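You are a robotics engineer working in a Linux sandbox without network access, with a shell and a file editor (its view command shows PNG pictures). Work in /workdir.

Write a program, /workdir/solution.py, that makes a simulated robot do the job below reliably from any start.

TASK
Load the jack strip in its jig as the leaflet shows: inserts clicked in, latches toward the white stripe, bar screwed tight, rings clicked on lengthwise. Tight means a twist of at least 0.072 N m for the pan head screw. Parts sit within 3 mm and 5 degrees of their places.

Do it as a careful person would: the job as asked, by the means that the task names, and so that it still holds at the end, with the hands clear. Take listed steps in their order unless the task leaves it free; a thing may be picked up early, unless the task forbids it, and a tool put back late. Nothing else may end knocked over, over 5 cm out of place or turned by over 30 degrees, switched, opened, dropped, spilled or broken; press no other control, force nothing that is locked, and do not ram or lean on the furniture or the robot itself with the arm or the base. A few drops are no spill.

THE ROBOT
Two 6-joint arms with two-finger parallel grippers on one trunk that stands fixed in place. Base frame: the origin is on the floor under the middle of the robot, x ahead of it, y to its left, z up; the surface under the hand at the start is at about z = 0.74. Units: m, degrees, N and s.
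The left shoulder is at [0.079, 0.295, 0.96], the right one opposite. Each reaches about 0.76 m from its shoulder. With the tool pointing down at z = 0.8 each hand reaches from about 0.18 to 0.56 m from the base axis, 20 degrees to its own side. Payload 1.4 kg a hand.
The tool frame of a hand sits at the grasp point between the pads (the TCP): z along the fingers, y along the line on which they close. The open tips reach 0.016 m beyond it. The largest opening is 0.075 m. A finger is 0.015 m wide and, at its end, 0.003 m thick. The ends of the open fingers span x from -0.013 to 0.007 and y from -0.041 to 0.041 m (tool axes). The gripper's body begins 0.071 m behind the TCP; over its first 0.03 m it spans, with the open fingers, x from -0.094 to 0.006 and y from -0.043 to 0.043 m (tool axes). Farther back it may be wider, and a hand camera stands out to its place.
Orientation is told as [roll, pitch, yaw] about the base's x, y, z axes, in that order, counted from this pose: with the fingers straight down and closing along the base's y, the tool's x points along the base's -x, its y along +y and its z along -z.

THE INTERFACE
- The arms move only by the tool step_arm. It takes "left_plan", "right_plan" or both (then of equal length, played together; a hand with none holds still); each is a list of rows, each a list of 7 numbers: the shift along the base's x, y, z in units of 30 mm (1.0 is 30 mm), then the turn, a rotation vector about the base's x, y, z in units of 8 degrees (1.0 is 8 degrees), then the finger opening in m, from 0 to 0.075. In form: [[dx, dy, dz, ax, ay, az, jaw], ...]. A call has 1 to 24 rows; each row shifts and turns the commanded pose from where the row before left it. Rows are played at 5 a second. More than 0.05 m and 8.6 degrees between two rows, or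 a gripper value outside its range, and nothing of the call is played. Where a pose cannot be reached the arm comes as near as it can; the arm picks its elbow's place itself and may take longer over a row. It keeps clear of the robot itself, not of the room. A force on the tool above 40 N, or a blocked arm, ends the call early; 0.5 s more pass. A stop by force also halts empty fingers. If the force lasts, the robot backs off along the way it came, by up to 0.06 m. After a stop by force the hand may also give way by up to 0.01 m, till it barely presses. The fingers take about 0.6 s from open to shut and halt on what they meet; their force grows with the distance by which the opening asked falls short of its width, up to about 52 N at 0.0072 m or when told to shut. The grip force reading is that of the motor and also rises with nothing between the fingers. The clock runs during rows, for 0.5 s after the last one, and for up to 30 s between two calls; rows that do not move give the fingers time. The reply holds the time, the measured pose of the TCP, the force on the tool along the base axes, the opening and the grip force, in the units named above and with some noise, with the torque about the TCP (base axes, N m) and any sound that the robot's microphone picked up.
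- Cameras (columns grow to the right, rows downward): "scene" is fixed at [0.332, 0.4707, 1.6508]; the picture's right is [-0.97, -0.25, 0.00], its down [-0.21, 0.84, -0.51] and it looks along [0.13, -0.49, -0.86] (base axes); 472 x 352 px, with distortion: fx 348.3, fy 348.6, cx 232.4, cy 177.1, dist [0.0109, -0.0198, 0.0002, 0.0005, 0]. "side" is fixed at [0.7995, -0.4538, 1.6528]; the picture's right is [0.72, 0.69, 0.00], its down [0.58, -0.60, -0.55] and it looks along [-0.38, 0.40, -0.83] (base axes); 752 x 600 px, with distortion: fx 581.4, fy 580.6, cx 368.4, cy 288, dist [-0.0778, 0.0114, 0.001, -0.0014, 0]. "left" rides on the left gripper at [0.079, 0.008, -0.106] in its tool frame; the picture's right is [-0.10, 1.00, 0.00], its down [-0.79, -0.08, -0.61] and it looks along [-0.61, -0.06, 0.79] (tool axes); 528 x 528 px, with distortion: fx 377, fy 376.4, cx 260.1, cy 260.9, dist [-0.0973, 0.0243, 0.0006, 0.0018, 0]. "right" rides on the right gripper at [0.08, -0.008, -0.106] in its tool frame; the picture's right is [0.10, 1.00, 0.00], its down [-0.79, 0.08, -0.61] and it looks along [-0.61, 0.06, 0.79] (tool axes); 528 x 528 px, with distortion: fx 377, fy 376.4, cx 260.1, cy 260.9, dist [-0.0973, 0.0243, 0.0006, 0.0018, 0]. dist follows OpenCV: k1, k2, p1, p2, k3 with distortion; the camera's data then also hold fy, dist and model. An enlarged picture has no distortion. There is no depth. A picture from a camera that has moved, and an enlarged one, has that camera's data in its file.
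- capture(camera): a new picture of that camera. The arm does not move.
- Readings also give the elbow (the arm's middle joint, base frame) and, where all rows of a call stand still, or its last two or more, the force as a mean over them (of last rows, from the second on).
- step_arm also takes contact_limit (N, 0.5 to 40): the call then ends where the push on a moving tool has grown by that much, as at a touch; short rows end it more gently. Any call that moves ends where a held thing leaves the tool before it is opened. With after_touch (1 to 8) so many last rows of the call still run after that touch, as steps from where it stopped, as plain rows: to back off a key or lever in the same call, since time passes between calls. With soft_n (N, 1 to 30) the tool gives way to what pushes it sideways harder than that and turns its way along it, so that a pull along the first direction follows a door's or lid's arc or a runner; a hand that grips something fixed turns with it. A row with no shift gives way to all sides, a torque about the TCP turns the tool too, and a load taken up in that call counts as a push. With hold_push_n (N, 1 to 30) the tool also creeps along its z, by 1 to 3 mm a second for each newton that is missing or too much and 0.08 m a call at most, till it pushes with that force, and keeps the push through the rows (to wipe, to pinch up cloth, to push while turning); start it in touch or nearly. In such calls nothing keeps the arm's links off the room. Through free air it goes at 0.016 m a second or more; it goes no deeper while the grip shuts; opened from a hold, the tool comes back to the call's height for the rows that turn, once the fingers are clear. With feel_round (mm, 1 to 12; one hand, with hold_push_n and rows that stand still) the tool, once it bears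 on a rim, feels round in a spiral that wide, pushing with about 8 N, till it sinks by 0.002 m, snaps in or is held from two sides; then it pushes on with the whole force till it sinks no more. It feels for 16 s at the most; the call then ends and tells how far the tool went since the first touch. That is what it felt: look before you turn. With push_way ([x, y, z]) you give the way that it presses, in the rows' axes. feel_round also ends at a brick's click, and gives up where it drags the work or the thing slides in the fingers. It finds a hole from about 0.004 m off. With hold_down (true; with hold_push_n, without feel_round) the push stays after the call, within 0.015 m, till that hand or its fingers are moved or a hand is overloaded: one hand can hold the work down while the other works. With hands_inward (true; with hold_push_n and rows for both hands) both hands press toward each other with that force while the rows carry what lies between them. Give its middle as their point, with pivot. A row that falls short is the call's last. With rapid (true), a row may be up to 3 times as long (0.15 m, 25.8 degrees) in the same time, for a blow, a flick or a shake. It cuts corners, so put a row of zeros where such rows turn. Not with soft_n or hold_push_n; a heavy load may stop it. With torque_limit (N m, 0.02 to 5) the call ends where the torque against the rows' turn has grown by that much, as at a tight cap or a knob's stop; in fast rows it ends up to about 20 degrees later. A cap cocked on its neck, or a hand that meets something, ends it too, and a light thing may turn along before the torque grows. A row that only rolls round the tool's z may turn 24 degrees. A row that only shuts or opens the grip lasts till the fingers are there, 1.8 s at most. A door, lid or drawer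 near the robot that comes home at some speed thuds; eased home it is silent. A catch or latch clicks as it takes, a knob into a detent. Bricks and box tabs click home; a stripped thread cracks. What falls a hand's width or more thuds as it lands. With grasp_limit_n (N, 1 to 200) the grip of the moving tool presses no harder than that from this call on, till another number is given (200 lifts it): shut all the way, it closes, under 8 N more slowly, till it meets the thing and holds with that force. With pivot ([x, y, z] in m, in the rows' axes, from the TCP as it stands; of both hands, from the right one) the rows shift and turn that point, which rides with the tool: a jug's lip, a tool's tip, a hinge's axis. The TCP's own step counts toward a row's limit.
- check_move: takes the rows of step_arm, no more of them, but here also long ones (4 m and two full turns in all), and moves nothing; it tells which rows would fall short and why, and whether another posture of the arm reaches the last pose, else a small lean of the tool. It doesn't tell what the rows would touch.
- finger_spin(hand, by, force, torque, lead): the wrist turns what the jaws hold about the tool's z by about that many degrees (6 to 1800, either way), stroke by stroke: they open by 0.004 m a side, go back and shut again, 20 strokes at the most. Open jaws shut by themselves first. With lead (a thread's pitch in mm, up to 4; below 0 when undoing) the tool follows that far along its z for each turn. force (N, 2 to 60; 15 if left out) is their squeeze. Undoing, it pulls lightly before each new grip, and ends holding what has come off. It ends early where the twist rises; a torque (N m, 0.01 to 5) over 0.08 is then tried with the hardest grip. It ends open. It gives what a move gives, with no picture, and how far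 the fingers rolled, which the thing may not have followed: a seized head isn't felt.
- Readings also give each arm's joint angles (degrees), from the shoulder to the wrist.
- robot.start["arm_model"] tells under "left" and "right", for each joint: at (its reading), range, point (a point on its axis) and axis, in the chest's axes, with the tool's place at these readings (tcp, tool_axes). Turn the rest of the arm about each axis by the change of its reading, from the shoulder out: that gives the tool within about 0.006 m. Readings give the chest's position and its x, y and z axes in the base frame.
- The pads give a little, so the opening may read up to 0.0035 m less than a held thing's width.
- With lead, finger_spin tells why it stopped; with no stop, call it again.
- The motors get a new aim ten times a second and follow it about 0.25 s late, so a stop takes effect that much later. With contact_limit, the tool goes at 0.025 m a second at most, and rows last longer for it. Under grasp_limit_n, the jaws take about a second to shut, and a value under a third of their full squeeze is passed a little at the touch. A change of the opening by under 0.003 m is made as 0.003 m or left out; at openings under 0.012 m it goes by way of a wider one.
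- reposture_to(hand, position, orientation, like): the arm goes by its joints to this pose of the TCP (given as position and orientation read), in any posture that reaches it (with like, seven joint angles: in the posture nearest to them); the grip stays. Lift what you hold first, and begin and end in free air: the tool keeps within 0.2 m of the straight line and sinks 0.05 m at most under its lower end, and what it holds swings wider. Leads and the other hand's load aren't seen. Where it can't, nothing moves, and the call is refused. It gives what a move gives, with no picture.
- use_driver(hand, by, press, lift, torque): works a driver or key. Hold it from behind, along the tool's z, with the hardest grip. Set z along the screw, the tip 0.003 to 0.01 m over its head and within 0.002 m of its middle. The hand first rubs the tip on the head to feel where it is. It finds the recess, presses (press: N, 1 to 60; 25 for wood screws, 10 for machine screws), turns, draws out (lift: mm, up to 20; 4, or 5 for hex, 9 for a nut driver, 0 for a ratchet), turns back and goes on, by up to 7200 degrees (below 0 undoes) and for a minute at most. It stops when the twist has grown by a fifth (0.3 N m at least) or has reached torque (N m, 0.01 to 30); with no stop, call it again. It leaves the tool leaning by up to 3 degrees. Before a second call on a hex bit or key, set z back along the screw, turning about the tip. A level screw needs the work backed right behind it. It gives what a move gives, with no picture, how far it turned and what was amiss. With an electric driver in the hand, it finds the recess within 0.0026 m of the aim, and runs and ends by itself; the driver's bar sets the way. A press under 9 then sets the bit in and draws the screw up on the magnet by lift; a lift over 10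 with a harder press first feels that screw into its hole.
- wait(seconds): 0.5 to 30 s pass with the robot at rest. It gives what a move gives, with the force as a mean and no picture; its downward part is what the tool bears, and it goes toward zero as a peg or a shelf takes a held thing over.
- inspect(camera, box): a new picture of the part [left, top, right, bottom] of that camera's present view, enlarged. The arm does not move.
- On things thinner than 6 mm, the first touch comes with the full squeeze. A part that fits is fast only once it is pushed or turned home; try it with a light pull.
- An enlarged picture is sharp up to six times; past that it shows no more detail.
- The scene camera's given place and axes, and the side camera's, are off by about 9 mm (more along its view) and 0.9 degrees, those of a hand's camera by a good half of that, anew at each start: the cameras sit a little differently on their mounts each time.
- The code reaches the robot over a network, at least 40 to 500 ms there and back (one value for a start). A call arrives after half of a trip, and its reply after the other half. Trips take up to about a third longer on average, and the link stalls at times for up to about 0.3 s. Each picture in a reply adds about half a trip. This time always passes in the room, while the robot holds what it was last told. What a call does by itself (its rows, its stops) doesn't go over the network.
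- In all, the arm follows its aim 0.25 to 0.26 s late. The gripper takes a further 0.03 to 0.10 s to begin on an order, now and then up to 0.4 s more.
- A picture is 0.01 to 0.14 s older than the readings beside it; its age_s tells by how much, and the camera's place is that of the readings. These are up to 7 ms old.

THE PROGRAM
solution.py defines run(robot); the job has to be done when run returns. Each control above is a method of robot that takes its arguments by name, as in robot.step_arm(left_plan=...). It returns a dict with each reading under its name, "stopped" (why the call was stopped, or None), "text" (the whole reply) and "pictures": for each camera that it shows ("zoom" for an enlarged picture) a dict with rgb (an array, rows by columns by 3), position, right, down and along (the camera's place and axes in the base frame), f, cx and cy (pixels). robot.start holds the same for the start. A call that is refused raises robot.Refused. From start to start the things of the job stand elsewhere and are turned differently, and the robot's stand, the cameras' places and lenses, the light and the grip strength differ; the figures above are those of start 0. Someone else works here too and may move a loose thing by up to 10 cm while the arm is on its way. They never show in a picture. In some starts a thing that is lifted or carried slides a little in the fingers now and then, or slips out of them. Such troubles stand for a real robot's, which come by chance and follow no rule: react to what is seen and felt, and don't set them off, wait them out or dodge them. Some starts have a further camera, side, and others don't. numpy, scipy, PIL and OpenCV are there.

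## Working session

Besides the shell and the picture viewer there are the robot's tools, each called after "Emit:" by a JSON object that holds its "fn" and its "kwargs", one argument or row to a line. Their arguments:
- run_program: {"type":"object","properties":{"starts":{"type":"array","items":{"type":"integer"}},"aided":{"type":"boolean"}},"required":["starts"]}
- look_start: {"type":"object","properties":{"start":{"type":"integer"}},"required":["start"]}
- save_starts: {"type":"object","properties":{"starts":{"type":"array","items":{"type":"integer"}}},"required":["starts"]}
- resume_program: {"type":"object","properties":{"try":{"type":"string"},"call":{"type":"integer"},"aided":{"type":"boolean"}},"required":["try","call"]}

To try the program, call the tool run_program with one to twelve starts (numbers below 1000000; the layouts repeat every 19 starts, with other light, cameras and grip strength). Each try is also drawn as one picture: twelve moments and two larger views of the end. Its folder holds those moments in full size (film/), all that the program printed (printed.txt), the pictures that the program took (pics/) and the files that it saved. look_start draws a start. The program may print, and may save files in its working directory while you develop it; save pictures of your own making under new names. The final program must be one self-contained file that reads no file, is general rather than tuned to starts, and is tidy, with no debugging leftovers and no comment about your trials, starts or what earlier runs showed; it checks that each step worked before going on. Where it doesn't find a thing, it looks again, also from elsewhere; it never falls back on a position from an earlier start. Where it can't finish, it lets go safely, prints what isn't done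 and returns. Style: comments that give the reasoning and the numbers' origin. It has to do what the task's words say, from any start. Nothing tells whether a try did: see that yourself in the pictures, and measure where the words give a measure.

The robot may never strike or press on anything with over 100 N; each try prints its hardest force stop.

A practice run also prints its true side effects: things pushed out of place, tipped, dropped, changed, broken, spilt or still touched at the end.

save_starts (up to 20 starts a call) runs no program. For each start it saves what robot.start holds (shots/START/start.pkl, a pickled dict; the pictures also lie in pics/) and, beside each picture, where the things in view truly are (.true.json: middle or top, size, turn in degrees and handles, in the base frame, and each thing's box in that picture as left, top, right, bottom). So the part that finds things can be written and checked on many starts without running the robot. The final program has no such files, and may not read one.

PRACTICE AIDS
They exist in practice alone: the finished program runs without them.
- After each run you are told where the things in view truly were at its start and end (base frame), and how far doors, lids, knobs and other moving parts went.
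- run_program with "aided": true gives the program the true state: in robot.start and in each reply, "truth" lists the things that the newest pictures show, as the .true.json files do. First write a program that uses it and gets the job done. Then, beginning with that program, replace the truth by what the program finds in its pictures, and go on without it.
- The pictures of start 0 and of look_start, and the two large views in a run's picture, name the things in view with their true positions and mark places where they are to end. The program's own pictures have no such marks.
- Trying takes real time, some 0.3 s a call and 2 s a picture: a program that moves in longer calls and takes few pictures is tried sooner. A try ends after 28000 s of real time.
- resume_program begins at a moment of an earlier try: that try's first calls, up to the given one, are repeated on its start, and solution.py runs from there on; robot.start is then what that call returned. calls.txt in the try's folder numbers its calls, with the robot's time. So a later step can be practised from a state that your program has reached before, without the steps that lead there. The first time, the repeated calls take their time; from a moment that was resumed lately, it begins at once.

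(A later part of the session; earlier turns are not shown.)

Emit:
{"fn": "run_program", "kwargs": {
  "starts": [96,2,7,15],
  "aided": true
}}

```text
start 96: the program ran to its end; ended at 678 s after 323 calls; force stops 0; side effects: none; picture: runs/039_start96/film.png
truly, at the start (base frame, m): cable support bar middle [0.518, 0.201, 0.746], turned 3.0 degrees; blue data jack middle [0.475, 0.277, 0.755], turned -111.0 degrees; yellow phone jack middle [0.374, -0.161, 0.755], turned -98.0 degrees; white coax coupler middle [0.403, 0.245, 0.757], turned -115.0 degrees; blue data jack middle [0.411, -0.19, 0.755], turned 4.0 degrees; green fiber coupler middle [0.415, -0.238, 0.756], turned -100.0 degrees; red alarm jack middle [0.516, 0.27, 0.755], turned 59.0 degrees; blue data jack middle [0.517, 0.343, 0.755], turned -114.0 degrees; white coax coupler middle [0.419, -0.14, 0.757], turned -69.0 degrees; yellow phone jack middle [0.511, -0.232, 0.755], turned 4.0 degrees; green fiber coupler middle [0.627, -0.174, 0.756], turned -97.0 degrees; pan head screw middle [0.6, 0.36, 0.757], turned -90.0 degrees; orange cable ring middle [0.6, -0.245, 0.762], turned 0.0 degrees; orange cable ring middle [0.6, -0.295, 0.762], turned 0.0 degrees; cross screwdriver middle [0.527, -0.436, 0.755], turned 23.0 degrees
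truly, at the end (base frame, m): cable support bar middle [0.323, -0.012, 0.746], turned -1.0 degrees; blue data jack middle [0.475, 0.277, 0.755], turned -111.0 degrees; yellow phone jack middle [0.374, -0.161, 0.755], turned -98.0 degrees; white coax coupler middle [0.403, 0.245, 0.757], turned -115.0 degrees; blue data jack middle [0.411, -0.19, 0.755], turned 4.0 degrees; green fiber coupler middle [0.415, -0.238, 0.756], turned -100.0 degrees; red alarm jack middle [0.516, 0.27, 0.755], turned 59.0 degrees; blue data jack middle [0.517, 0.343, 0.755], turned -114.0 degrees; white coax coupler middle [0.419, -0.14, 0.757], turned -69.0 degrees; yellow phone jack middle [0.511, -0.232, 0.755], turned 4.0 degrees; green fiber coupler middle [0.627, -0.174, 0.756], turned -97.0 degrees; pan head screw middle [0.6, 0.36, 0.757], turned -90.0 degrees; orange cable ring middle [0.6, -0.245, 0.762], turned 0.0 degrees; orange cable ring middle [0.6, -0.295, 0.762], turned 0.0 degrees; cross screwdriver middle [0.527, -0.436, 0.755], turned 23.0 degrees
F it slipped out of the fingers

start 2: the program ran to its end; ended at 839 s after 373 calls; force stops 0; side effects: none; picture: runs/039_start2/film.png
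truly, at the start (base frame, m): cable support bar middle [0.519, 0.194, 0.746], turned 16.0 degrees; blue data jack middle [0.452, 0.286, 0.755], turned -56.0 degrees; yellow phone jack middle [0.437, -0.252, 0.755], turned -42.0 degrees; white coax coupler middle [0.536, 0.346, 0.757], turned -77.0 degrees; blue data jack middle [0.495, -0.26, 0.755], turned 11.0 degrees; green fiber coupler middle [0.341, -0.252, 0.756], turned -112.0 degrees; red alarm jack middle [0.507, 0.267, 0.755], turned 71.0 degrees; blue data jack middle [0.489, 0.345, 0.755], turned -136.0 degrees; white coax coupler middle [0.609, -0.145, 0.757], turned -90.0 degrees; yellow phone jack middle [0.466, -0.348, 0.755], turned -8.0 degrees; green fiber coupler middle [0.548, -0.199, 0.756], turned -106.0 degrees; pan head screw middle [0.6, 0.36, 0.757], turned -90.0 degrees; orange cable ring middle [0.6, -0.245, 0.762], turned 0.0 degrees; pan head screw middle [0.6, 0.31, 0.757], turned -90.0 degrees; orange cable ring middle [0.6, -0.295, 0.762], turned 0.0 degrees; cross screwdriver middle [0.584, -0.434, 0.755], turned -20.0 degrees
truly, at the end (base frame, m): cable support bar middle [0.327, -0.018, 0.746], turned 0.0 degrees; blue data jack middle [0.452, 0.286, 0.755], turned -56.0 degrees; yellow phone jack middle [0.437, -0.252, 0.755], turned -42.0 degrees; white coax coupler middle [0.536, 0.346, 0.757], turned -77.0 degrees; blue data jack middle [0.495, -0.26, 0.755], turned 11.0 degrees; green fiber coupler middle [0.341, -0.252, 0.756], turned -112.0 degrees; red alarm jack middle [0.507, 0.267, 0.755], turned 71.0 degrees; blue data jack middle [0.489, 0.345, 0.755], turned -136.0 degrees; white coax coupler middle [0.609, -0.145, 0.757], turned -90.0 degrees; yellow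 phone jack middle [0.466, -0.348, 0.755], turned -8.0 degrees; green fiber coupler middle [0.548, -0.199, 0.756], turned -106.0 degrees; pan head screw middle [0.6, 0.36, 0.757], turned -90.0 degrees; orange cable ring middle [0.6, -0.245, 0.762], turned 0.0 degrees; pan head screw middle [0.6, 0.31, 0.757], turned -90.0 degrees; orange cable ring middle [0.6, -0.295, 0.762], turned 0.0 degrees; cross screwdriver middle [0.584, -0.434, 0.755], turned -20.0 degrees
F the left arm was stopped on its way

start 7: the program ran to its end; ended at 742 s after 342 calls; force stops 0; side effects: none; picture: runs/039_start7/film.png
truly, at the start (base frame, m): cable support bar middle [0.518, 0.228, 0.746], turned -6.0 degrees; blue data jack middle [0.404, 0.278, 0.755], turned -77.0 degrees; yellow phone jack middle [0.424, -0.221, 0.755], turned -89.0 degrees; white coax coupler middle [0.468, 0.374, 0.757], turned -93.0 degrees; blue data jack middle [0.342, -0.274, 0.755], turned 4.0 degrees; green fiber coupler middle [0.412, -0.359, 0.756], turned -107.0 degrees; red alarm jack middle [0.536, 0.284, 0.755], turned 110.0 degrees; blue data jack middle [0.415, 0.354, 0.755], turned -76.0 degrees; white coax coupler middle [0.536, -0.221, 0.757], turned -56.0 degrees; yellow phone jack middle [0.492, -0.253, 0.755], turned 20.0 degrees; green fiber coupler middle [0.657, -0.201, 0.756], turned -102.0 degrees; orange cable ring middle [0.6, -0.245, 0.762], turned 0.0 degrees; pan head screw middle [0.6, 0.31, 0.757], turned -90.0 degrees; orange cable ring middle [0.6, -0.295, 0.762], turned 0.0 degrees; jack strip middle [0.505, 0.0, 0.784], turned -90.0 degrees; cross screwdriver middle [0.651, -0.432, 0.755], turned 19.0 degrees
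truly, at the end (base frame, m): cable support bar middle [0.305, -0.076, 0.746], turned 1.0 degrees; blue data jack middle [0.404, 0.278, 0.755], turned -77.0 degrees; yellow phone jack middle [0.424, -0.221, 0.755], turned -89.0 degrees; white coax coupler middle [0.468, 0.374, 0.757], turned -93.0 degrees; blue data jack middle [0.342, -0.274, 0.755], turned 4.0 degrees; green fiber coupler middle [0.412, -0.359, 0.756], turned -107.0 degrees; red alarm jack middle [0.536, 0.284, 0.755], turned 110.0 degrees; blue data jack middle [0.415, 0.354, 0.755], turned -76.0 degrees; white coax coupler middle [0.536, -0.221, 0.757], turned -56.0 degrees; yellow phone jack middle [0.492, -0.253, 0.755], turned 20.0 degrees; green fiber coupler middle [0.657, -0.201, 0.756], turned -102.0 degrees; orange cable ring middle [0.6, -0.245, 0.762], turned 0.0 degrees; pan head screw middle [0.6, 0.31, 0.757], turned -90.0 degrees; orange cable ring middle [0.6, -0.295, 0.762], turned 0.0 degrees
F it is no longer where it was seen

start 15: the program ran to its end; ended at 910 s after 356 calls; force stops 0; side effects: none; picture: runs/039_start15/film.png
truly, at the start (base frame, m): cable support bar middle [0.571, 0.192, 0.746], turned -18.0 degrees; blue data jack middle [0.363, 0.266, 0.755], turned -94.0 degrees; yellow phone jack middle [0.465, -0.193, 0.755], turned -67.0 degrees; white coax coupler middle [0.519, 0.377, 0.757], turned -88.0 degrees; blue data jack middle [0.387, -0.155, 0.755], turned 33.0 degrees; green fiber coupler middle [0.356, -0.276, 0.756], turned -100.0 degrees; red alarm jack middle [0.467, 0.27, 0.755], turned 54.0 degrees; blue data jack middle [0.502, 0.337, 0.755], turned -123.0 degrees; white coax coupler middle [0.55, -0.198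, 0.757], turned -90.0 degrees; yellow phone jack middle [0.434, -0.366, 0.755], turned -28.0 degrees; green fiber coupler middle [0.539, -0.299, 0.756], turned -124.0 degrees; pan head screw middle [0.6, 0.36, 0.757], turned -90.0 degrees; orange cable ring middle [0.6, -0.245, 0.762], turned 0.0 degrees; orange cable ring middle [0.6, -0.295, 0.762], turned 0.0 degrees; cross screwdriver middle [0.667, -0.421, 0.755], turned -22.0 degrees
truly, at the end (base frame, m): cable support bar middle [0.325, -0.014, 0.746], turned -2.0 degrees; blue data jack middle [0.363, 0.266, 0.755], turned -94.0 degrees; yellow phone jack middle [0.465, -0.193, 0.755], turned -67.0 degrees; white coax coupler middle [0.519, 0.377, 0.757], turned -88.0 degrees; blue data jack middle [0.387, -0.155, 0.755], turned 33.0 degrees; green fiber coupler middle [0.356, -0.276, 0.756], turned -100.0 degrees; red alarm jack middle [0.467, 0.27, 0.755], turned 54.0 degrees; blue data jack middle [0.502, 0.337, 0.755], turned -123.0 degrees; white coax coupler middle [0.55, -0.198, 0.757], turned -90.0 degrees; yellow phone jack middle [0.434, -0.366, 0.755], turned -28.0 degrees; green fiber coupler middle [0.539, -0.299, 0.756], turned -124.0 degrees; pan head screw middle [0.6, 0.36, 0.757], turned -90.0 degrees; orange cable ring middle [0.6, -0.245, 0.762], turned 0.0 degrees; orange cable ring middle [0.6, -0.295, 0.762], turned 0.0 degrees
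```

```bash
cd /workdir && for s in 96 2 7 15; do echo "=== $s"; grep -E "DO |LIE|ROLL|TIP|TROUBLE|TRUE cable|out of reach|leant|take " runs/039_start$s/log.txt | cut -c1-260; done
```

```text
=== 96
   3.4 c1   TRUE cable support bar [0.518, 0.201, 0.746] 3.00 0
 167.6 c81 DO s
 176.2 c89 ROLL [0.54 0.39 0.35 0.39] [0.61 0.53 0.48 0.56] [0.55 0.48 0.26 0.42] [0.41 0.36 0.22 0.37] [0.58 0.43 0.47 0.41] [0.62 0.36 0.35 0.36] [0.5  0.19 0.3  0.2 ]
 176.2 c89 DO F
 176.2 c89 LIE
 176.2 c89 take bar -0.75 left 16.00 [ 0. -5.  4.]
 192.6 c97   TRUE cable support bar [0.518, 0.203, 0.746] 4.00 0
 194.2 c98   TRUE cable support bar [0.517, 0.203, 0.766] 4.00 0
 194.2 c98 TIP room [[-7.19 -7.19]] [34.62 31.72]
 199.8 c99   TRUE cable support bar [0.483, 0.087, 0.817] 10.00 24
 205.2 c100   TRUE cable support bar [0.327, -0.01, 0.87] 1.00 65
 210.0 c101   TRUE cable support bar [0.327, -0.008, 0.773] 1.00 65
 211.0 c102   TRUE cable support bar [0.326, -0.008, 0.762] 0.00 65
 212.6 c103   TRUE cable support bar [0.325, -0.009, 0.751] 0.00 66
 212.6 c103 TIP at [ 0.31  0.39 -2.94  0.01 -0.19 -0.07]
 214.6 c104   TRUE cable support bar [0.324, -0.009, 0.746] -1.00 0
 238.3 c118 ROLL [0.52 0.36 0.28 0.33] [0.54 0.52 0.43 0.51] [0.49 0.32 0.25 0.29] [0.52 0.27 0.27 0.27] [0.5  0.37 0.42 0.36] [0.56 0.32 0.1  0.24] [0.49 0.34 0.21 0.3 ]
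 238.3 c118 LIE
 238.3 c118 take bar -0.83 left 16.00 [ 0.  0. -0.]
 264.9 c128   TRUE cable support bar [0.325, -0.008, 0.746] 0.00 0
 266.5 c129   TRUE cable support bar [0.325, -0.009, 0.769] -1.00 0
 266.5 c129 TIP room [[-7.55 -7.55]] [30.23 27.75]
 272.0 c130   TRUE cable support bar [0.326, -0.012, 0.835] 0.00 65
 276.6 c131   TRUE cable support bar [0.325, -0.008, 0.771] -1.00 67
 277.6 c132   TRUE cable support bar [0.323, -0.007, 0.762] -1.00 68
 279.2 c133   TRUE cable support bar [0.324, -0.008, 0.751] -1.00 68
 279.2 c133 TIP at [ 0.27  0.05 -2.68  0.21 -0.29  0.21]
 281.2 c134   TRUE cable support bar [0.324, -0.013, 0.746] -1.00 0
 304.4 c148 ROLL [0.53 0.39 0.42 0.35] [0.54 0.51 0.46 0.54] [0.52 0.5  0.43 0.43] [0.49 0.28 0.32 0.42] [0.58 0.39 0.48 0.32] [0.59 0.41 0.48 0.32] [0.49 0.23 0.38 0.09]
 304.4 c148 LIE
 304.4 c148 take bar -0.82 left 16.00 [-0. -0. -1.]
 332.5 c159   TRUE cable support bar [0.323, -0.012, 0.766] -1.00 0
 332.5 c159 TIP room [[-6.66 -6.66]] [30.55 28.04]
 338.1 c160   TRUE cable support bar [0.327, -0.014, 0.835] 0.00 65
 342.7 c161   TRUE cable support bar [0.324, -0.01, 0.772] 0.00 67
 343.8 c162   TRUE cable support bar [0.323, -0.01, 0.761] -1.00 67
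 345.4 c163   TRUE cable support bar [0.324, -0.01, 0.751] -1.00 67
 345.4 c163 TIP at [ 0.54  0.28 -2.93  0.19 -0.13  0.25]
 347.4 c164   TRUE cable support bar [0.324, -0.016, 0.746] -1.00 0
 369.8 c178 ROLL [0.53 0.32 0.42 0.39] [0.54 0.52 0.46 0.56] [0.52 0.43 0.41 0.49] [0.47 0.39 0.3  0.37] [0.59 0.28 0.49 0.38] [0.62 0.2  0.48 0.31] [0.47 0.12 0.39 0.22]
 369.8 c178 LIE
 369.8 c178 take bar -0.80 left 16.00 [-0. -0. -0.]
 395.7 c188   TRUE cable support bar [0.324, -0.015, 0.746] -1.00 0
 397.3 c189   TRUE cable support bar [0.324, -0.015, 0.768] -1.00 0
 397.3 c189 TIP room [[-7.23 -7.23]] [30.26 27.77]
 402.8 c190   TRUE cable support bar [0.327, -0.013, 0.836] -1.00 65
 407.4 c191   TRUE cable support bar [0.325, -0.008, 0.772] -1.00 67
 408.4 c192   TRUE cable support bar [0.326, -0.009, 0.763] -1.00 67
 410.0 c193   TRUE cable support bar [0.325, -0.008, 0.75] -1.00 68
 410.0 c193 TIP at [-0.03  1.08 -3.84  0.12 -0.08  0.18]
 412.0 c194   TRUE cable support bar [0.325, -0.012, 0.746] -2.00 0
 435.8 c208 ROLL [0.52 0.42 0.32 0.37] [0.55 0.54 0.45 0.57] [0.5  0.36 0.26 0.37] [0.51 0.38 0.33 0.4 ] [0.48 0.35 0.41 0.34] [0.56 0.47 0.17 0.24] [0.49 0.41 0.32 0.31]
 435.8 c208 DO R
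 445.8 c216 ROLL [0.52 0.41 0.32 0.42] [0.54 0.55 0.44 0.58] [0.5  0.35 0.25 0.38] [0.52 0.48 0.41 0.44] [0.5  0.36 0.42 0.35] [0.56 0.34 0.11 0.38] [0.5  0.39 0.27 0.38]
 445.8 c216 DO F
 445.8 c216 LIE
 445.8 c216 take bar -0.81 left 16.00 [ 0.  0. -1.]
 474.7 c228   TRUE cable support bar [0.325, -0.013, 0.768] -2.00 0
 474.7 c228 TIP room [[-7.23 -7.23]] [30.36 27.86]
 484.8 c230   TRUE cable support bar [0.324, -0.01, 0.771] 0.00 67
 485.8 c231   TRUE cable support bar [0.324, -0.01, 0.761] 0.00 67
 487.4 c232   TRUE cable support bar [0.323, -0.009, 0.75] -1.00 68
 487.4 c232 TIP at [-0.73  0.96 -3.06  0.21 -0.13  0.17]
 489.4 c233   TRUE cable support bar [0.323, -0.015, 0.746] -1.00 0
 511.8 c247 ROLL [0.54 0.42 0.43 0.39] [0.55 0.52 0.47 0.56] [0.54 0.48 0.41 0.49] [0.47 0.31 0.32 0.37] [0.58 0.43 0.48 0.34] [0.6  0.55 0.48 0.35] [0.48 0.24 0.38 0.25]
 511.8 c247 LIE
 511.8 c247 take bar -0.78 left 16.00 [-0. -0. -1.]
 540.4 c259   TRUE cable support bar [0.322, -0.014, 0.766] -1.00 0
 540.4 c259 TIP room [[-6.77 -6.77]] [30.32 27.83]
 545.9 c260   TRUE cable support bar [0.328, -0.013, 0.835] 0.00 65
 550.5 c261   TRUE cable support bar [0.326, -0.01, 0.772] -1.00 67
 551.5 c262   TRUE cable support bar [0.325, -0.01, 0.762] -1.00 67
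 553.1 c263   TRUE cable support bar [0.326, -0.01, 0.75] -1.00 68
 553.1 c263 TIP at [ 0.47 -0.04 -3.79  0.21 -0.04  0.2 ]
 578.6 c278 ROLL [0.53 0.41 0.31 0.42] [0.56 0.55 0.46 0.58] [0.49 0.42 0.24 0.39] [0.54 0.26 0.41 0.44] [0.5  0.35 0.42 0.33] [0.56 0.47 0.12 0.38] [0.51 0.41 0.18 0.38]
 578.6 c278 LIE
 578.6 c278 take bar -0.83 left 16.00 [ 0.  0. -1.]
 604.9 c288   TRUE cable support bar [0.324, -0.014, 0.746] -1.00 0
 606.3 c289   TRUE cable support bar [0.323, -0.014, 0.746] -1.00 0
 606.3 c289 TIP room [[-6.5 -6.5]] [30.35 27.86]
 619.2 c293 TROUBLE it slipped out of the fingers
 621.6 c295   TRUE cable support bar [0.323, -0.013, 0.746] -1.00 0
 622.4 c296   TRUE cable support bar [0.323, -0.012, 0.746] -1.00 0
 647.9 c308 DO R
 659.4 c317 ROLL [0.52 0.41 0.34 0.39] [0.53 0.55 0.43 0.56] [0.49 0.36 0.25 0.39] [0.51 0.45 0.31 0.26] [0.49 0.33 0.41 0.34] [0.56 0.38 0.32 0.38] [0.52 0.37 0.3  0.39]
=== 2
   3.5 c1   TRUE cable support bar [0.519, 0.194, 0.746] 16.00 0
 193.6 c86 DO s
 203.9 c94 ROLL [0.55 0.43 0.36 0.4 ] [0.64 0.52 0.53 0.55] [0.56 0.42 0.28 0.44] [0.39 0.4  0.22 0.38] [0.61 0.44 0.49 0.4 ] [0.61 0.37 0.35 0.34] [0.5  0.42 0.3  0.31]
 203.9 c94 DO F
 203.9 c94 LIE
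 203.9 c94 take bar -0.82 left 16.00 [ 0. -0. 16.]
 222.6 c102   TRUE cable support bar [0.519, 0.195, 0.746] 16.00 0
 224.4 c103   TRUE cable support bar [0.519, 0.195, 0.766] 16.00 0
 224.4 c103 TIP room [[-6.79 -6.79]] [31.42 28.53]
 230.1 c104   TRUE cable support bar [0.5, 0.055, 0.838] 16.00 32
 235.7 c105   TRUE cable support bar [0.329, -0.013, 0.858] 0.00 66
 240.4 c106   TRUE cable support bar [0.325, -0.012, 0.772] 0.00 67
 241.6 c107   TRUE cable support bar [0.324, -0.012, 0.764] 0.00 67
 243.6 c108   TRUE cable support bar [0.324, -0.012, 0.75] 0.00 67
 243.6 c108 TIP at [ 0.34  0.58 -4.34  0.19  0.03  0.41]
 245.7 c109   TRUE cable support bar [0.324, -0.017, 0.746] 0.00 0
 270.5 c123 ROLL [0.51 0.33 0.4  0.3 ] [0.63 0.39 0.54 0.37] [0.47 0.29 0.47 0.25] [0.45 0.25 0.32 0.26] [0.51 0.36 0.41 0.34] [0.57 0.43 0.36 0.3 ] [0.42 0.24 0.29 0.28]
 270.5 c123 LIE
 270.5 c123 take bar -0.99 left 16.00 [0. 0. 0.]
 303.6 c135   TRUE cable support bar [0.324, -0.017, 0.766] 0.00 0
 303.6 c135 TIP room [[-7.01 -7.01]] [31.22 28.36]
 309.5 c136   TRUE cable support bar [0.331, -0.018, 0.832] 1.00 63
 314.8 c137   TRUE cable support bar [0.324, -0.011, 0.772] 0.00 67
 316.0 c138   TRUE cable support bar [0.325, -0.012, 0.764] 0.00 67
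 318.0 c139   TRUE cable support bar [0.322, -0.011, 0.751] -1.00 68
 318.0 c139 TIP at [-1.07  0.87 -3.97  0.04  0.17  0.02]
 320.1 c140   TRUE cable support bar [0.323, -0.016, 0.746] 0.00 0
 346.3 c154 ROLL [0.49 0.37 0.31 0.31] [0.52 0.54 0.42 0.53] [0.45 0.43 0.26 0.33] [0.52 0.25 0.22 0.21] [0.46 0.34 0.39 0.32] [0.5  0.38 0.27 0.19] [0.48 0.27 0.28 0.28]
 346.3 c154 LIE
 346.3 c154 take bar -0.75 left 16.00 [ 0.  0. -0.]
 375.6 c164   TRUE cable support bar [0.323, -0.015, 0.746] 0.00 0
 377.4 c165   TRUE cable support bar [0.323, -0.015, 0.766] 0.00 0
 377.4 c165 TIP room [[-6.8 -6.8]] [31.28 28.41]
 383.0 c166   TRUE cable support bar [0.33, -0.018, 0.832] 1.00 63
 388.4 c167   TRUE cable support bar [0.325, -0.01, 0.773] 0.00 67
 389.6 c168   TRUE cable support bar [0.325, -0.011, 0.763] 0.00 67
 391.5 c169   TRUE cable support bar [0.326, -0.011, 0.751] 0.00 67
 391.5 c169 TIP at [ 1.18  0.02 -3.81  0.27 -0.02  0.25]
 393.7 c170   TRUE cable support bar [0.325, -0.017, 0.746] -1.00 0
 418.4 c184 ROLL [0.51 0.32 0.4  0.32] [0.62 0.38 0.55 0.39] [0.47 0.26 0.48 0.3 ] [0.45 0.26 0.32 0.3 ] [0.51 0.34 0.41 0.34] [0.57 0.43 0.34 0.3 ] [0.42 0.26 0.3  0.28]
 418.4 c184 LIE
 418.4 c184 take bar -0.99 left 16.00 [ 0.  0. -0.]
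 446.9 c194   TRUE cable support bar [0.326, -0.017, 0.746] -1.00 0
 448.7 c195   TRUE cable support bar [0.326, -0.018, 0.766] -1.00 0
 448.7 c195 TIP room [[-7.16 -7.16]] [31.06 28.21]
 454.3 c196   TRUE cable support bar [0.331, -0.018, 0.832] 0.00 63
 459.7 c197   TRUE cable support bar [0.325, -0.01, 0.773] 0.00 66
 460.9 c198   TRUE cable support bar [0.325, -0.011, 0.763] -1.00 67
 462.6 c199   TRUE cable support bar [0.325, -0.01, 0.751] -1.00 67
 462.6 c199 TIP at [ 0.04  0.37 -4.3   0.05 -0.21  0.29]
 464.8 c200   TRUE cable support bar [0.324, -0.016, 0.746] 0.00 0
 489.4 c214 ROLL [0.51 0.33 0.4  0.32] [0.62 0.41 0.55 0.38] [0.48 0.28 0.48 0.29] [0.45 0.26 0.32 0.29] [0.51 0.36 0.41 0.34] [0.57 0.43 0.36 0.3 ] [0.43 0.23 0.29 0.29]
 489.4 c214 DO R
 506.7 c223 ROLL [0.49 0.38 0.29 0.35] [0.52 0.55 0.42 0.56] [0.46 0.36 0.24 0.37] [0.5  0.35 0.31 0.38] [0.46 0.33 0.39 0.32] [0.51 0.31 0.19 0.29] [0.47 0.36 0.17 0.21]
 506.7 c223 DO F
 506.7 c223 LIE
 506.7 c223 take bar -0.76 left 16.00 [ 0.  0. -0.]
 535.5 c233   TRUE cable support bar [0.324, -0.016, 0.746] -1.00 0
 537.3 c234   TRUE cable support bar [0.323, -0.015, 0.766] -1.00 0
 537.3 c234 TIP room [[-6.79 -6.79]] [31.21 28.35]
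 543.0 c235   TRUE cable support bar [0.329, -0.017, 0.833] 1.00 64
 548.3 c236   TRUE cable support bar [0.323, -0.01, 0.773] 0.00 67
 549.5 c237   TRUE cable support bar [0.323, -0.011, 0.764] 0.00 68
 551.7 c238   TRUE cable support bar [0.323, -0.011, 0.751] 0.00 68
 551.7 c238 TIP at [ 0.86  0.25 -3.89 -0.07 -0.03  0.03]
 553.8 c239   TRUE cable support bar [0.322, -0.014, 0.746] 0.00 0
 578.4 c253 ROLL [0.51 0.33 0.41 0.29] [0.65 0.4  0.58 0.37] [0.48 0.3  0.48 0.21] [0.47 0.33 0.32 0.26] [0.51 0.35 0.42 0.37] [0.57 0.39 0.36 0.28] [0.38 0.23 0.3  0.27]
 578.4 c253 LIE
 578.4 c253 take bar -0.97 left 16.00 [0. 0. 0.]
 609.5 c264   TRUE cable support bar [0.322, -0.013, 0.746] 0.00 0
 611.3 c265   TRUE cable support bar [0.324, -0.015, 0.767] 0.00 0
 611.3 c265 TIP room [[-7.25 -7.25]] [31.37 28.49]
 617.0 c266   TRUE cable support bar [0.331, -0.018, 0.833] 1.00 63
 622.3 c267   TRUE cable support bar [0.327, -0.01, 0.772] 0.00 66
 623.6 c268   TRUE cable support bar [0.325, -0.011, 0.764] 0.00 67
 625.6 c269   TRUE cable support bar [0.324, -0.01, 0.75] 0.00 67
 625.6 c269 TIP at [-0.18  0.35 -4.8  -0.02 -0.29  0.26]
 627.7 c270   TRUE cable support bar [0.325, -0.016, 0.746] 0.00 0
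 653.3 c284 ROLL [0.48 0.35 0.32 0.36] [0.52 0.54 0.42 0.56] [0.45 0.27 0.22 0.35] [0.49 0.32 0.39 0.43] [0.45 0.33 0.38 0.35] [0.51 0.3  0.23 0.26] [0.46 0.35 0.3  0.22]
 653.3 c284 LIE
 653.3 c284 take bar -0.75 left 16.00 [ 0.  0. -0.]
 682.1 c294   TRUE cable support bar [0.325, -0.015, 0.746] 0.00 0
 683.9 c295   TRUE cable support bar [0.326, -0.016, 0.768] 0.00 0
 683.9 c295 TIP room [[-7.4 -7.4]] [31.37 28.49]
 686.0 c296   TRUE cable support bar [0.327, -0.018, 0.746] 0.00 0
 686.0 c296 TROUBLE the left arm was stopped on its way
 806.2 c359 DO R
 818.2 c367 ROLL [0.49 0.37 0.32 0.35] [0.52 0.52 0.43 0.57] [0.45 0.3  0.23 0.32] [0.51 0.42 0.35 0.41] [0.46 0.34 0.4  0.33] [0.51 0.29 0.24 0.26] [0.46 0.35 0.27 0.23]
=== 7
   4.6 c1   TRUE cable support bar [0.518, 0.228, 0.746] -6.00 0
 172.8 c78 DO s
 188.2 c87 ROLL [0.49 0.38 0.32 0.35] [0.55 0.53 0.44 0.55] [0.36 0.28 0.2  0.31] [0.51 0.45 0.25 0.41] [0.53 0.38 0.44 0.38] [0.45 0.19 0.26 0.23] [0.52 0.42 0.3  0.23]
 188.2 c87 DO F
 188.2 c87 LIE
 188.2 c87 take bar -0.66 left 16.00 [ 0. -0. -6.]
 205.8 c96   TRUE cable support bar [0.518, 0.227, 0.746] -6.00 0
 207.6 c97   TRUE cable support bar [0.519, 0.226, 0.77] -6.00 0
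 207.6 c97 TIP room [[-7.05 -7.05]] [27.1  24.52]
 213.2 c98   TRUE cable support bar [0.496, 0.061, 0.85] 6.00 35
 218.6 c99   TRUE cable support bar [0.329, -0.013, 0.865] 0.00 67
 223.0 c100   TRUE cable support bar [0.325, -0.011, 0.77] 0.00 67
 224.0 c101   TRUE cable support bar [0.326, -0.012, 0.76] -1.00 67
 225.9 c102   TRUE cable support bar [0.326, -0.012, 0.75] -1.00 68
 225.9 c102 TIP at [ 0.1  -0.95 -2.06 -0.4  -0.08 -0.22]
 227.9 c103   TRUE cable support bar [0.325, -0.018, 0.746] -1.00 0
 250.5 c117 ROLL [0.55 0.43 0.46 0.45] [0.59 0.57 0.54 0.63] [0.57 0.53 0.44 0.46] [0.52 0.36 0.38 0.53] [0.6 0.4 0.5 0.4] [0.57 0.44 0.49 0.4 ] [0.47 0.27 0.41 0.29]
 250.5 c117 LIE
 250.5 c117 take bar -0.95 left 16.00 [ 0. -0. -1.]
 277.8 c128   TRUE cable support bar [0.326, -0.019, 0.746] -1.00 0
 279.4 c129   TRUE cable support bar [0.325, -0.019, 0.767] -2.00 0
 279.4 c129 TIP room [[-7.11 -7.11]] [27.05 24.48]
 284.9 c130   TRUE cable support bar [0.329, -0.015, 0.833] 0.00 65
 289.8 c131   TRUE cable support bar [0.326, -0.011, 0.771] 0.00 67
 290.8 c132   TRUE cable support bar [0.326, -0.011, 0.76] 0.00 68
 292.4 c133   TRUE cable support bar [0.325, -0.012, 0.75] -2.00 69
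 292.4 c133 TIP at [ 0.1  -0.15 -1.88 -0.57 -0.49 -0.48]
 294.4 c134   TRUE cable support bar [0.324, -0.012, 0.746] -2.00 0
 318.3 c148 ROLL [0.53 0.39 0.32 0.35] [0.58 0.53 0.48 0.52] [0.49 0.36 0.27 0.38] [0.55 0.33 0.29 0.31] [0.52 0.36 0.44 0.35] [0.55 0.33 0.23 0.32] [0.51 0.4  0.21 0.22]
 318.3 c148 LIE
 318.3 c148 take bar -0.91 left 16.00 [ 0.  0. -2.]
 345.9 c158   TRUE cable support bar [0.324, -0.011, 0.746] -2.00 0
 347.5 c159   TRUE cable support bar [0.325, -0.012, 0.767] -2.00 0
 347.5 c159 TIP room [[-6.79 -6.79]] [27.06 24.49]
 353.1 c160   TRUE cable support bar [0.328, -0.015, 0.834] 0.00 66
 357.9 c161   TRUE cable support bar [0.327, -0.011, 0.768] 0.00 68
 358.9 c162   TRUE cable support bar [0.327, -0.011, 0.761] -1.00 68
 360.7 c163   TRUE cable support bar [0.326, -0.013, 0.75] -1.00 69
 360.7 c163 TIP at [ 0.22 -0.24 -2.21 -0.5  -0.29 -0.07]
 362.8 c164   TRUE cable support bar [0.326, -0.018, 0.746] -1.00 0
 385.1 c178 ROLL [0.56 0.4  0.46 0.37] [0.58 0.57 0.53 0.62] [0.56 0.48 0.45 0.51] [0.48 0.41 0.36 0.49] [0.62 0.34 0.51 0.31] [0.59 0.38 0.5  0.19] [0.5  0.21 0.4  0.12]
 385.1 c178 LIE
 385.1 c178 take bar -0.87 left 16.00 [ 0. -0. -1.]
 413.8 c190   TRUE cable support bar [0.327, -0.018, 0.768] -1.00 0
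 413.8 c190 TIP room [[-7.35 -7.35]] [27.2  24.61]
 419.4 c191   TRUE cable support bar [0.33, -0.014, 0.834] 0.00 65
 424.2 c192   TRUE cable support bar [0.326, -0.009, 0.768] 0.00 67
 427.1 c194   TRUE cable support bar [0.327, -0.011, 0.75] -1.00 68
 427.1 c194 TIP at [ 0.83 -0.82 -1.31 -0.2  -0.23 -0.25]
 429.1 c195   TRUE cable support bar [0.327, -0.016, 0.746] -2.00 0
 453.1 c209 ROLL [0.53 0.44 0.38 0.4 ] [0.56 0.57 0.49 0.6 ] [0.48 0.43 0.24 0.39] [0.53 0.36 0.4  0.49] [0.53 0.38 0.44 0.35] [0.56 0.46 0.32 0.3 ] [0.52 0.46 0.38 0.26]
 453.1 c209 DO R
 463.3 c217 ROLL [0.53 0.4  0.39 0.4 ] [0.57 0.56 0.49 0.59] [0.49 0.43 0.27 0.44] [0.53 0.35 0.41 0.44] [0.52 0.37 0.45 0.41] [0.56 0.32 0.33 0.26] [0.51 0.36 0.37 0.27]
 463.3 c217 DO F
 463.3 c217 LIE
 463.3 c217 take bar -0.88 left 16.00 [ 0. -0. -2.]
 491.6 c228   TRUE cable support bar [0.327, -0.017, 0.767] -2.00 0
 491.6 c228 TIP room [[-7.15 -7.15]] [27.   24.44]
 501.9 c230   TRUE cable support bar [0.327, -0.01, 0.77] -1.00 67
 502.9 c231   TRUE cable support bar [0.328, -0.012, 0.76] -1.00 67
 504.8 c232   TRUE cable support bar [0.327, -0.013, 0.75] -1.00 69
 504.8 c232 TIP at [-0.2  -1.09 -1.97 -0.81 -0.31 -0.2 ]
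 506.9 c233   TRUE cable support bar [0.326, -0.019, 0.746] -2.00 0
 529.4 c247 ROLL [0.57 0.43 0.46 0.45] [0.59 0.56 0.53 0.64] [0.56 0.46 0.44 0.55] [0.48 0.47 0.34 0.51] [0.62 0.39 0.52 0.39] [0.62 0.42 0.53 0.4 ] [0.53 0.28 0.39 0.2 ]
 529.4 c247 LIE
 529.4 c247 take bar -0.94 left 16.00 [ 0. -0. -1.]
 557.5 c258   TRUE cable support bar [0.326, -0.019, 0.766] -2.00 0
 557.5 c258 TIP room [[-6.87 -6.87]] [27.03 24.46]
 563.1 c259   TRUE cable support bar [0.329, -0.015, 0.834] -1.00 65
 568.0 c260   TRUE cable support bar [0.327, -0.012, 0.77] -1.00 67
 569.0 c261   TRUE cable support bar [0.326, -0.012, 0.758] -1.00 67
 570.6 c262   TRUE cable support bar [0.327, -0.013, 0.75] -1.00 68
 570.6 c262 TIP at [ 1.94 -0.4  -1.89 -0.19 -0.51 -0.06]
 572.6 c263   TRUE cable support bar [0.326, -0.018, 0.746] -2.00 0
 594.9 c277 ROLL [0.56 0.43 0.46 0.43] [0.58 0.57 0.53 0.62] [0.56 0.57 0.44 0.53] [0.51 0.31 0.37 0.49] [0.6  0.41 0.51 0.38] [0.6  0.47 0.5  0.38] [0.49 0.24 0.4  0.2 ]
 594.9 c277 LIE
 594.9 c277 take bar -0.96 left 16.00 [ 0. -0. -1.]
 621.3 c287   TRUE cable support bar [0.325, -0.017, 0.746] -1.00 0
 622.9 c288   TRUE cable support bar [0.326, -0.018, 0.769] -2.00 0
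 622.9 c288 TIP room [[-7.58 -7.58]] [27.11 24.54]
 628.4 c289   TRUE cable support bar [0.329, -0.013, 0.834] 0.00 65
 633.2 c290   TRUE cable support bar [0.328, -0.009, 0.77] 0.00 67
 634.2 c291   TRUE cable support bar [0.327, -0.009, 0.76] -1.00 67
 635.9 c292   TRUE cable support bar [0.326, -0.01, 0.751] -1.00 69
 635.9 c292 TIP at [ 0.1  -0.26 -1.24 -0.68 -0.46 -0.55]
 637.9 c293   TRUE cable support bar [0.325, -0.015, 0.746] -2.00 0
 661.6 c307 ROLL [0.53 0.43 0.33 0.36] [0.58 0.57 0.48 0.55] [0.47 0.45 0.26 0.33] [0.54 0.36 0.34 0.32] [0.52 0.37 0.43 0.37] [0.56 0.47 0.25 0.24] [0.5  0.36 0.21 0.32]
 661.6 c307 LIE
 661.6 c307 take bar -0.92 left 16.00 [ 0.  0. -2.]
 684.1 c313   TRUE cable support bar [0.305, -0.076, 0.746] 1.00 0
 684.1 c314 TROUBLE it is no longer where it was seen
 712.8 c328 DO R
 722.9 c336 ROLL [0.54 0.38 0.41 0.34] [0.59 0.4  0.49 0.43] [0.53 0.29 0.36 0.35] [0.5  0.34 0.45 0.27] [0.6  0.44 0.48 0.35] [0.53 0.5  0.34 0.32] [0.5  0.3  0.36 0.34]
=== 15
   3.6 c1   TRUE cable support bar [0.571, 0.192, 0.746] -18.00 0
 205.6 c82 DO s
 222.7 c91 ROLL [0.5  0.33 0.35 0.26] [0.53 0.38 0.43 0.39] [0.43 0.21 0.27 0.24] [0.55 0.42 0.32 0.23] [0.5  0.37 0.44 0.35] [0.44 0.3  0.28 0.11] [0.56 0.29 0.35 0.24]
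 222.7 c91 DO F
 222.7 c91 LIE
 222.7 c91 take bar 0.23 left 16.00 [  0. -15. -18.]
 244.4 c100   TRUE cable support bar [0.572, 0.194, 0.746] -18.00 0
 246.3 c101   TRUE cable support bar [0.569, 0.194, 0.765] -18.00 0
 246.3 c101 TIP room [[-8.47 -8.47]] [17.57 18.28]
 252.3 c102   TRUE cable support bar [0.557, 0.077, 0.85] -4.00 26
 258.1 c103   TRUE cable support bar [0.331, -0.011, 0.887] 0.00 67
 263.8 c104   TRUE cable support bar [0.331, -0.011, 0.778] 0.00 67
 266.1 c105   TRUE cable support bar [0.329, -0.01, 0.768] 0.00 67
 267.5 c106   TRUE cable support bar [0.329, -0.011, 0.761] 0.00 68
 269.8 c107   TRUE cable support bar [0.329, -0.012, 0.75] 0.00 68
 269.8 c107 TIP at [-0.22 -0.68 -2.26 -0.35 -0.29 -0.02]
 272.1 c108   TRUE cable support bar [0.328, -0.018, 0.746] 0.00 0
 300.9 c122 ROLL [0.55 0.35 0.42 0.34] [0.61 0.39 0.5  0.42] [0.54 0.28 0.39 0.38] [0.53 0.28 0.46 0.26] [0.59 0.43 0.47 0.41] [0.59 0.47 0.38 0.31] [0.44 0.24 0.34 0.25]
 300.9 c122 LIE
 300.9 c122 take bar -1.00 left 16.00 [ 0. -0. -0.]
 333.8 c132   TRUE cable support bar [0.328, -0.017, 0.746] -1.00 0
 335.7 c133   TRUE cable support bar [0.328, -0.017, 0.767] -1.00 0
 335.7 c133 TIP room [[-7.25 -7.25]] [28.95 26.35]
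 341.7 c134   TRUE cable support bar [0.332, -0.016, 0.831] 0.00 64
 347.1 c135   TRUE cable support bar [0.326, -0.008, 0.77] -1.00 67
 348.4 c136   TRUE cable support bar [0.325, -0.009, 0.762] -1.00 68
 350.4 c137   TRUE cable support bar [0.324, -0.009, 0.75] -1.00 69
 350.4 c137 TIP at [ 0.35 -0.08 -2.27 -0.33 -0.37 -0.07]
 352.7 c138   TRUE cable support bar [0.324, -0.006, 0.746] -2.00 0
 381.0 c152 ROLL [0.54 0.36 0.28 0.33] [0.55 0.52 0.45 0.54] [0.51 0.3  0.25 0.26] [0.55 0.27 0.26 0.28] [0.52 0.38 0.44 0.37] [0.57 0.34 0.1  0.22] [0.52 0.34 0.18 0.3 ]
 381.0 c152 LIE
 381.0 c152 take bar -0.89 left 16.00 [ 0.  0. -2.]
 415.3 c163   TRUE cable support bar [0.324, -0.006, 0.768] -2.00 0
 415.3 c163 TIP room [[-7.29 -7.29]] [28.84 26.26]
 421.1 c164   TRUE cable support bar [0.328, -0.012, 0.835] 0.00 66
 426.2 c165   TRUE cable support bar [0.326, -0.008, 0.77] 0.00 68
 427.6 c166   TRUE cable support bar [0.325, -0.008, 0.761] -1.00 68
 429.7 c167   TRUE cable support bar [0.326, -0.009, 0.75] -1.00 69
 429.7 c167 TIP at [ 0.84  0.13 -2.33 -0.42 -0.31 -0.05]
 432.0 c168   TRUE cable support bar [0.325, -0.015, 0.746] -2.00 0
 459.1 c182 ROLL [0.57 0.37 0.43 0.36] [0.65 0.41 0.57 0.46] [0.54 0.3  0.54 0.33] [0.55 0.33 0.37 0.35] [0.59 0.44 0.46 0.41] [0.6  0.47 0.37 0.31] [0.48 0.27 0.29 0.28]
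 459.1 c182 LIE
 459.1 c182 take bar -0.95 left 16.00 [-0. -0. -1.]
 491.5 c192   TRUE cable support bar [0.325, -0.016, 0.746] -2.00 0
 493.4 c193   TRUE cable support bar [0.324, -0.015, 0.765] -2.00 0
 493.4 c193 TIP room [[-6.58 -6.58]] [28.86 26.28]
 499.3 c194   TRUE cable support bar [0.329, -0.016, 0.831] 1.00 64
 504.6 c195   TRUE cable support bar [0.324, -0.01, 0.77] 0.00 68
 506.0 c196   TRUE cable support bar [0.324, -0.01, 0.76] 0.00 68
 508.0 c197   TRUE cable support bar [0.323, -0.01, 0.75] -1.00 69
 508.0 c197 TIP at [-0.16 -0.18 -2.57 -0.11 -0.01 -0.17]
 510.3 c198   TRUE cable support bar [0.322, -0.015, 0.746] -1.00 0
 538.1 c212 ROLL [0.54 0.42 0.34 0.39] [0.57 0.54 0.47 0.59] [0.51 0.39 0.28 0.42] [0.52 0.33 0.34 0.41] [0.52 0.38 0.42 0.37] [0.57 0.44 0.3  0.25] [0.54 0.47 0.24 0.3 ]
 538.1 c212 DO R
 551.9 c220 ROLL [0.54 0.44 0.32 0.38] [0.55 0.56 0.46 0.58] [0.51 0.37 0.28 0.41] [0.52 0.43 0.32 0.39] [0.52 0.38 0.43 0.36] [0.57 0.49 0.16 0.26] [0.55 0.42 0.29 0.25]
 551.9 c220 DO F
 551.9 c220 LIE
 551.9 c220 take bar -0.85 left 16.00 [ 0. -0. -1.]
 584.4 c230   TRUE cable support bar [0.322, -0.016, 0.746] -1.00 0
 586.4 c231   TRUE cable support bar [0.321, -0.015, 0.769] -1.00 0
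 586.4 c231 TIP room [[-7.62 -7.62]] [28.91 26.32]
 592.3 c232   TRUE cable support bar [0.326, -0.011, 0.836] 0.00 66
 597.4 c233   TRUE cable support bar [0.325, -0.008, 0.771] -1.00 68
 599.1 c234   TRUE cable support bar [0.324, -0.008, 0.761] -1.00 68
 601.1 c235   TRUE cable support bar [0.323, -0.007, 0.751] -1.00 69
 601.1 c235 TIP at [-0.04  0.94 -2.16 -0.13 -0.08  0.17]
 603.5 c236   TRUE cable support bar [0.323, -0.012, 0.746] -1.00 0
 630.5 c250 ROLL [0.57 0.37 0.44 0.35] [0.66 0.43 0.58 0.44] [0.55 0.34 0.5  0.31] [0.56 0.3  0.38 0.35] [0.59 0.45 0.49 0.41] [0.6  0.44 0.38 0.31] [0.47 0.26 0.33 0.29]
 630.5 c250 LIE
 630.5 c250 take bar -0.93 left 16.00 [-0. -0. -1.]
 665.2 c261   TRUE cable support bar [0.323, -0.012, 0.767] -1.00 0
 665.2 c261 TIP room [[-6.74 -6.74]] [29.12 26.5 ]
 671.0 c262   TRUE cable support bar [0.328, -0.015, 0.835] 0.00 66
 676.2 c263   TRUE cable support bar [0.325, -0.009, 0.771] -1.00 67
 677.5 c264   TRUE cable support bar [0.324, -0.01, 0.761] -1.00 68
 679.6 c265   TRUE cable support bar [0.326, -0.011, 0.75] -1.00 68
 679.6 c265 TIP at [ 1.78 -0.16 -2.62 -0.05 -0.39  0.26]
 709.7 c280 ROLL [0.53 0.36 0.32 0.36] [0.56 0.53 0.46 0.54] [0.51 0.33 0.26 0.41] [0.53 0.32 0.4  0.27] [0.52 0.38 0.44 0.38] [0.58 0.23 0.09 0.23] [0.52 0.36 0.26 0.31]
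 709.7 c280 LIE
 709.7 c280 take bar -0.90 left 16.00 [ 0.  0. -2.]
 745.0 c292   TRUE cable support bar [0.325, -0.016, 0.767] -2.00 0
 745.0 c292 TIP room [[-7.22 -7.22]] [28.81 26.23]
 750.9 c293   TRUE cable support bar [0.329, -0.017, 0.832] 1.00 65
 756.2 c294   TRUE cable support bar [0.323, -0.01, 0.77] 0.00 67
 757.5 c295   TRUE cable support bar [0.324, -0.011, 0.761] 0.00 68
 759.8 c296   TRUE cable support bar [0.323, -0.011, 0.75] 0.00 68
 759.8 c296 TIP at [ 0.15 -0.99 -2.3  -0.23 -0.33 -0.01]
 762.2 c297   TRUE cable support bar [0.322, -0.018, 0.746] -1.00 0
 789.3 c311 ROLL [0.55 0.35 0.45 0.33] [0.61 0.41 0.55 0.44] [0.53 0.25 0.52 0.34] [0.52 0.3  0.36 0.31] [0.59 0.45 0.5  0.39] [0.6  0.45 0.43 0.31] [0.43 0.25 0.33 0.17]
 789.3 c311 LIE
 789.3 c311 take bar -0.98 left 16.00 [-0. -0. -0.]
 823.5 c322   TRUE cable support bar [0.322, -0.018, 0.767] -1.00 0
 823.5 c322 TIP room [[-7.12 -7.12]] [29.01 26.41]
 829.4 c323   TRUE cable support bar [0.331, -0.017, 0.831] 0.00 64
 834.7 c324   TRUE cable support bar [0.326, -0.009, 0.77] 0.00 67
 836.1 c325   TRUE cable support bar [0.325, -0.009, 0.761] -1.00 68
 838.2 c326   TRUE cable support bar [0.325, -0.01, 0.75] -1.00 68
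 838.2 c326 TIP at [ 0.35 -0.38 -2.53 -0.23 -0.24 -0.23]
 840.6 c327   TRUE cable support bar [0.325, -0.014, 0.746] -2.00 0
 867.8 c341 ROLL [0.57 0.36 0.43 0.36] [0.65 0.41 0.56 0.46] [0.55 0.26 0.55 0.33] [0.57 0.31 0.4  0.36] [0.59 0.44 0.46 0.41] [0.59 0.47 0.37 0.33] [0.44 0.26 0.26 0.29]
 867.8 c341 DO R
 887.5 c350 ROLL [0.53 0.44 0.34 0.39] [0.56 0.57 0.45 0.59] [0.51 0.48 0.27 0.43] [0.52 0.4  0.39 0.42] [0.52 0.37 0.44 0.37] [0.58 0.48 0.21 0.23] [0.52 0.33 0.28 0.31]
```

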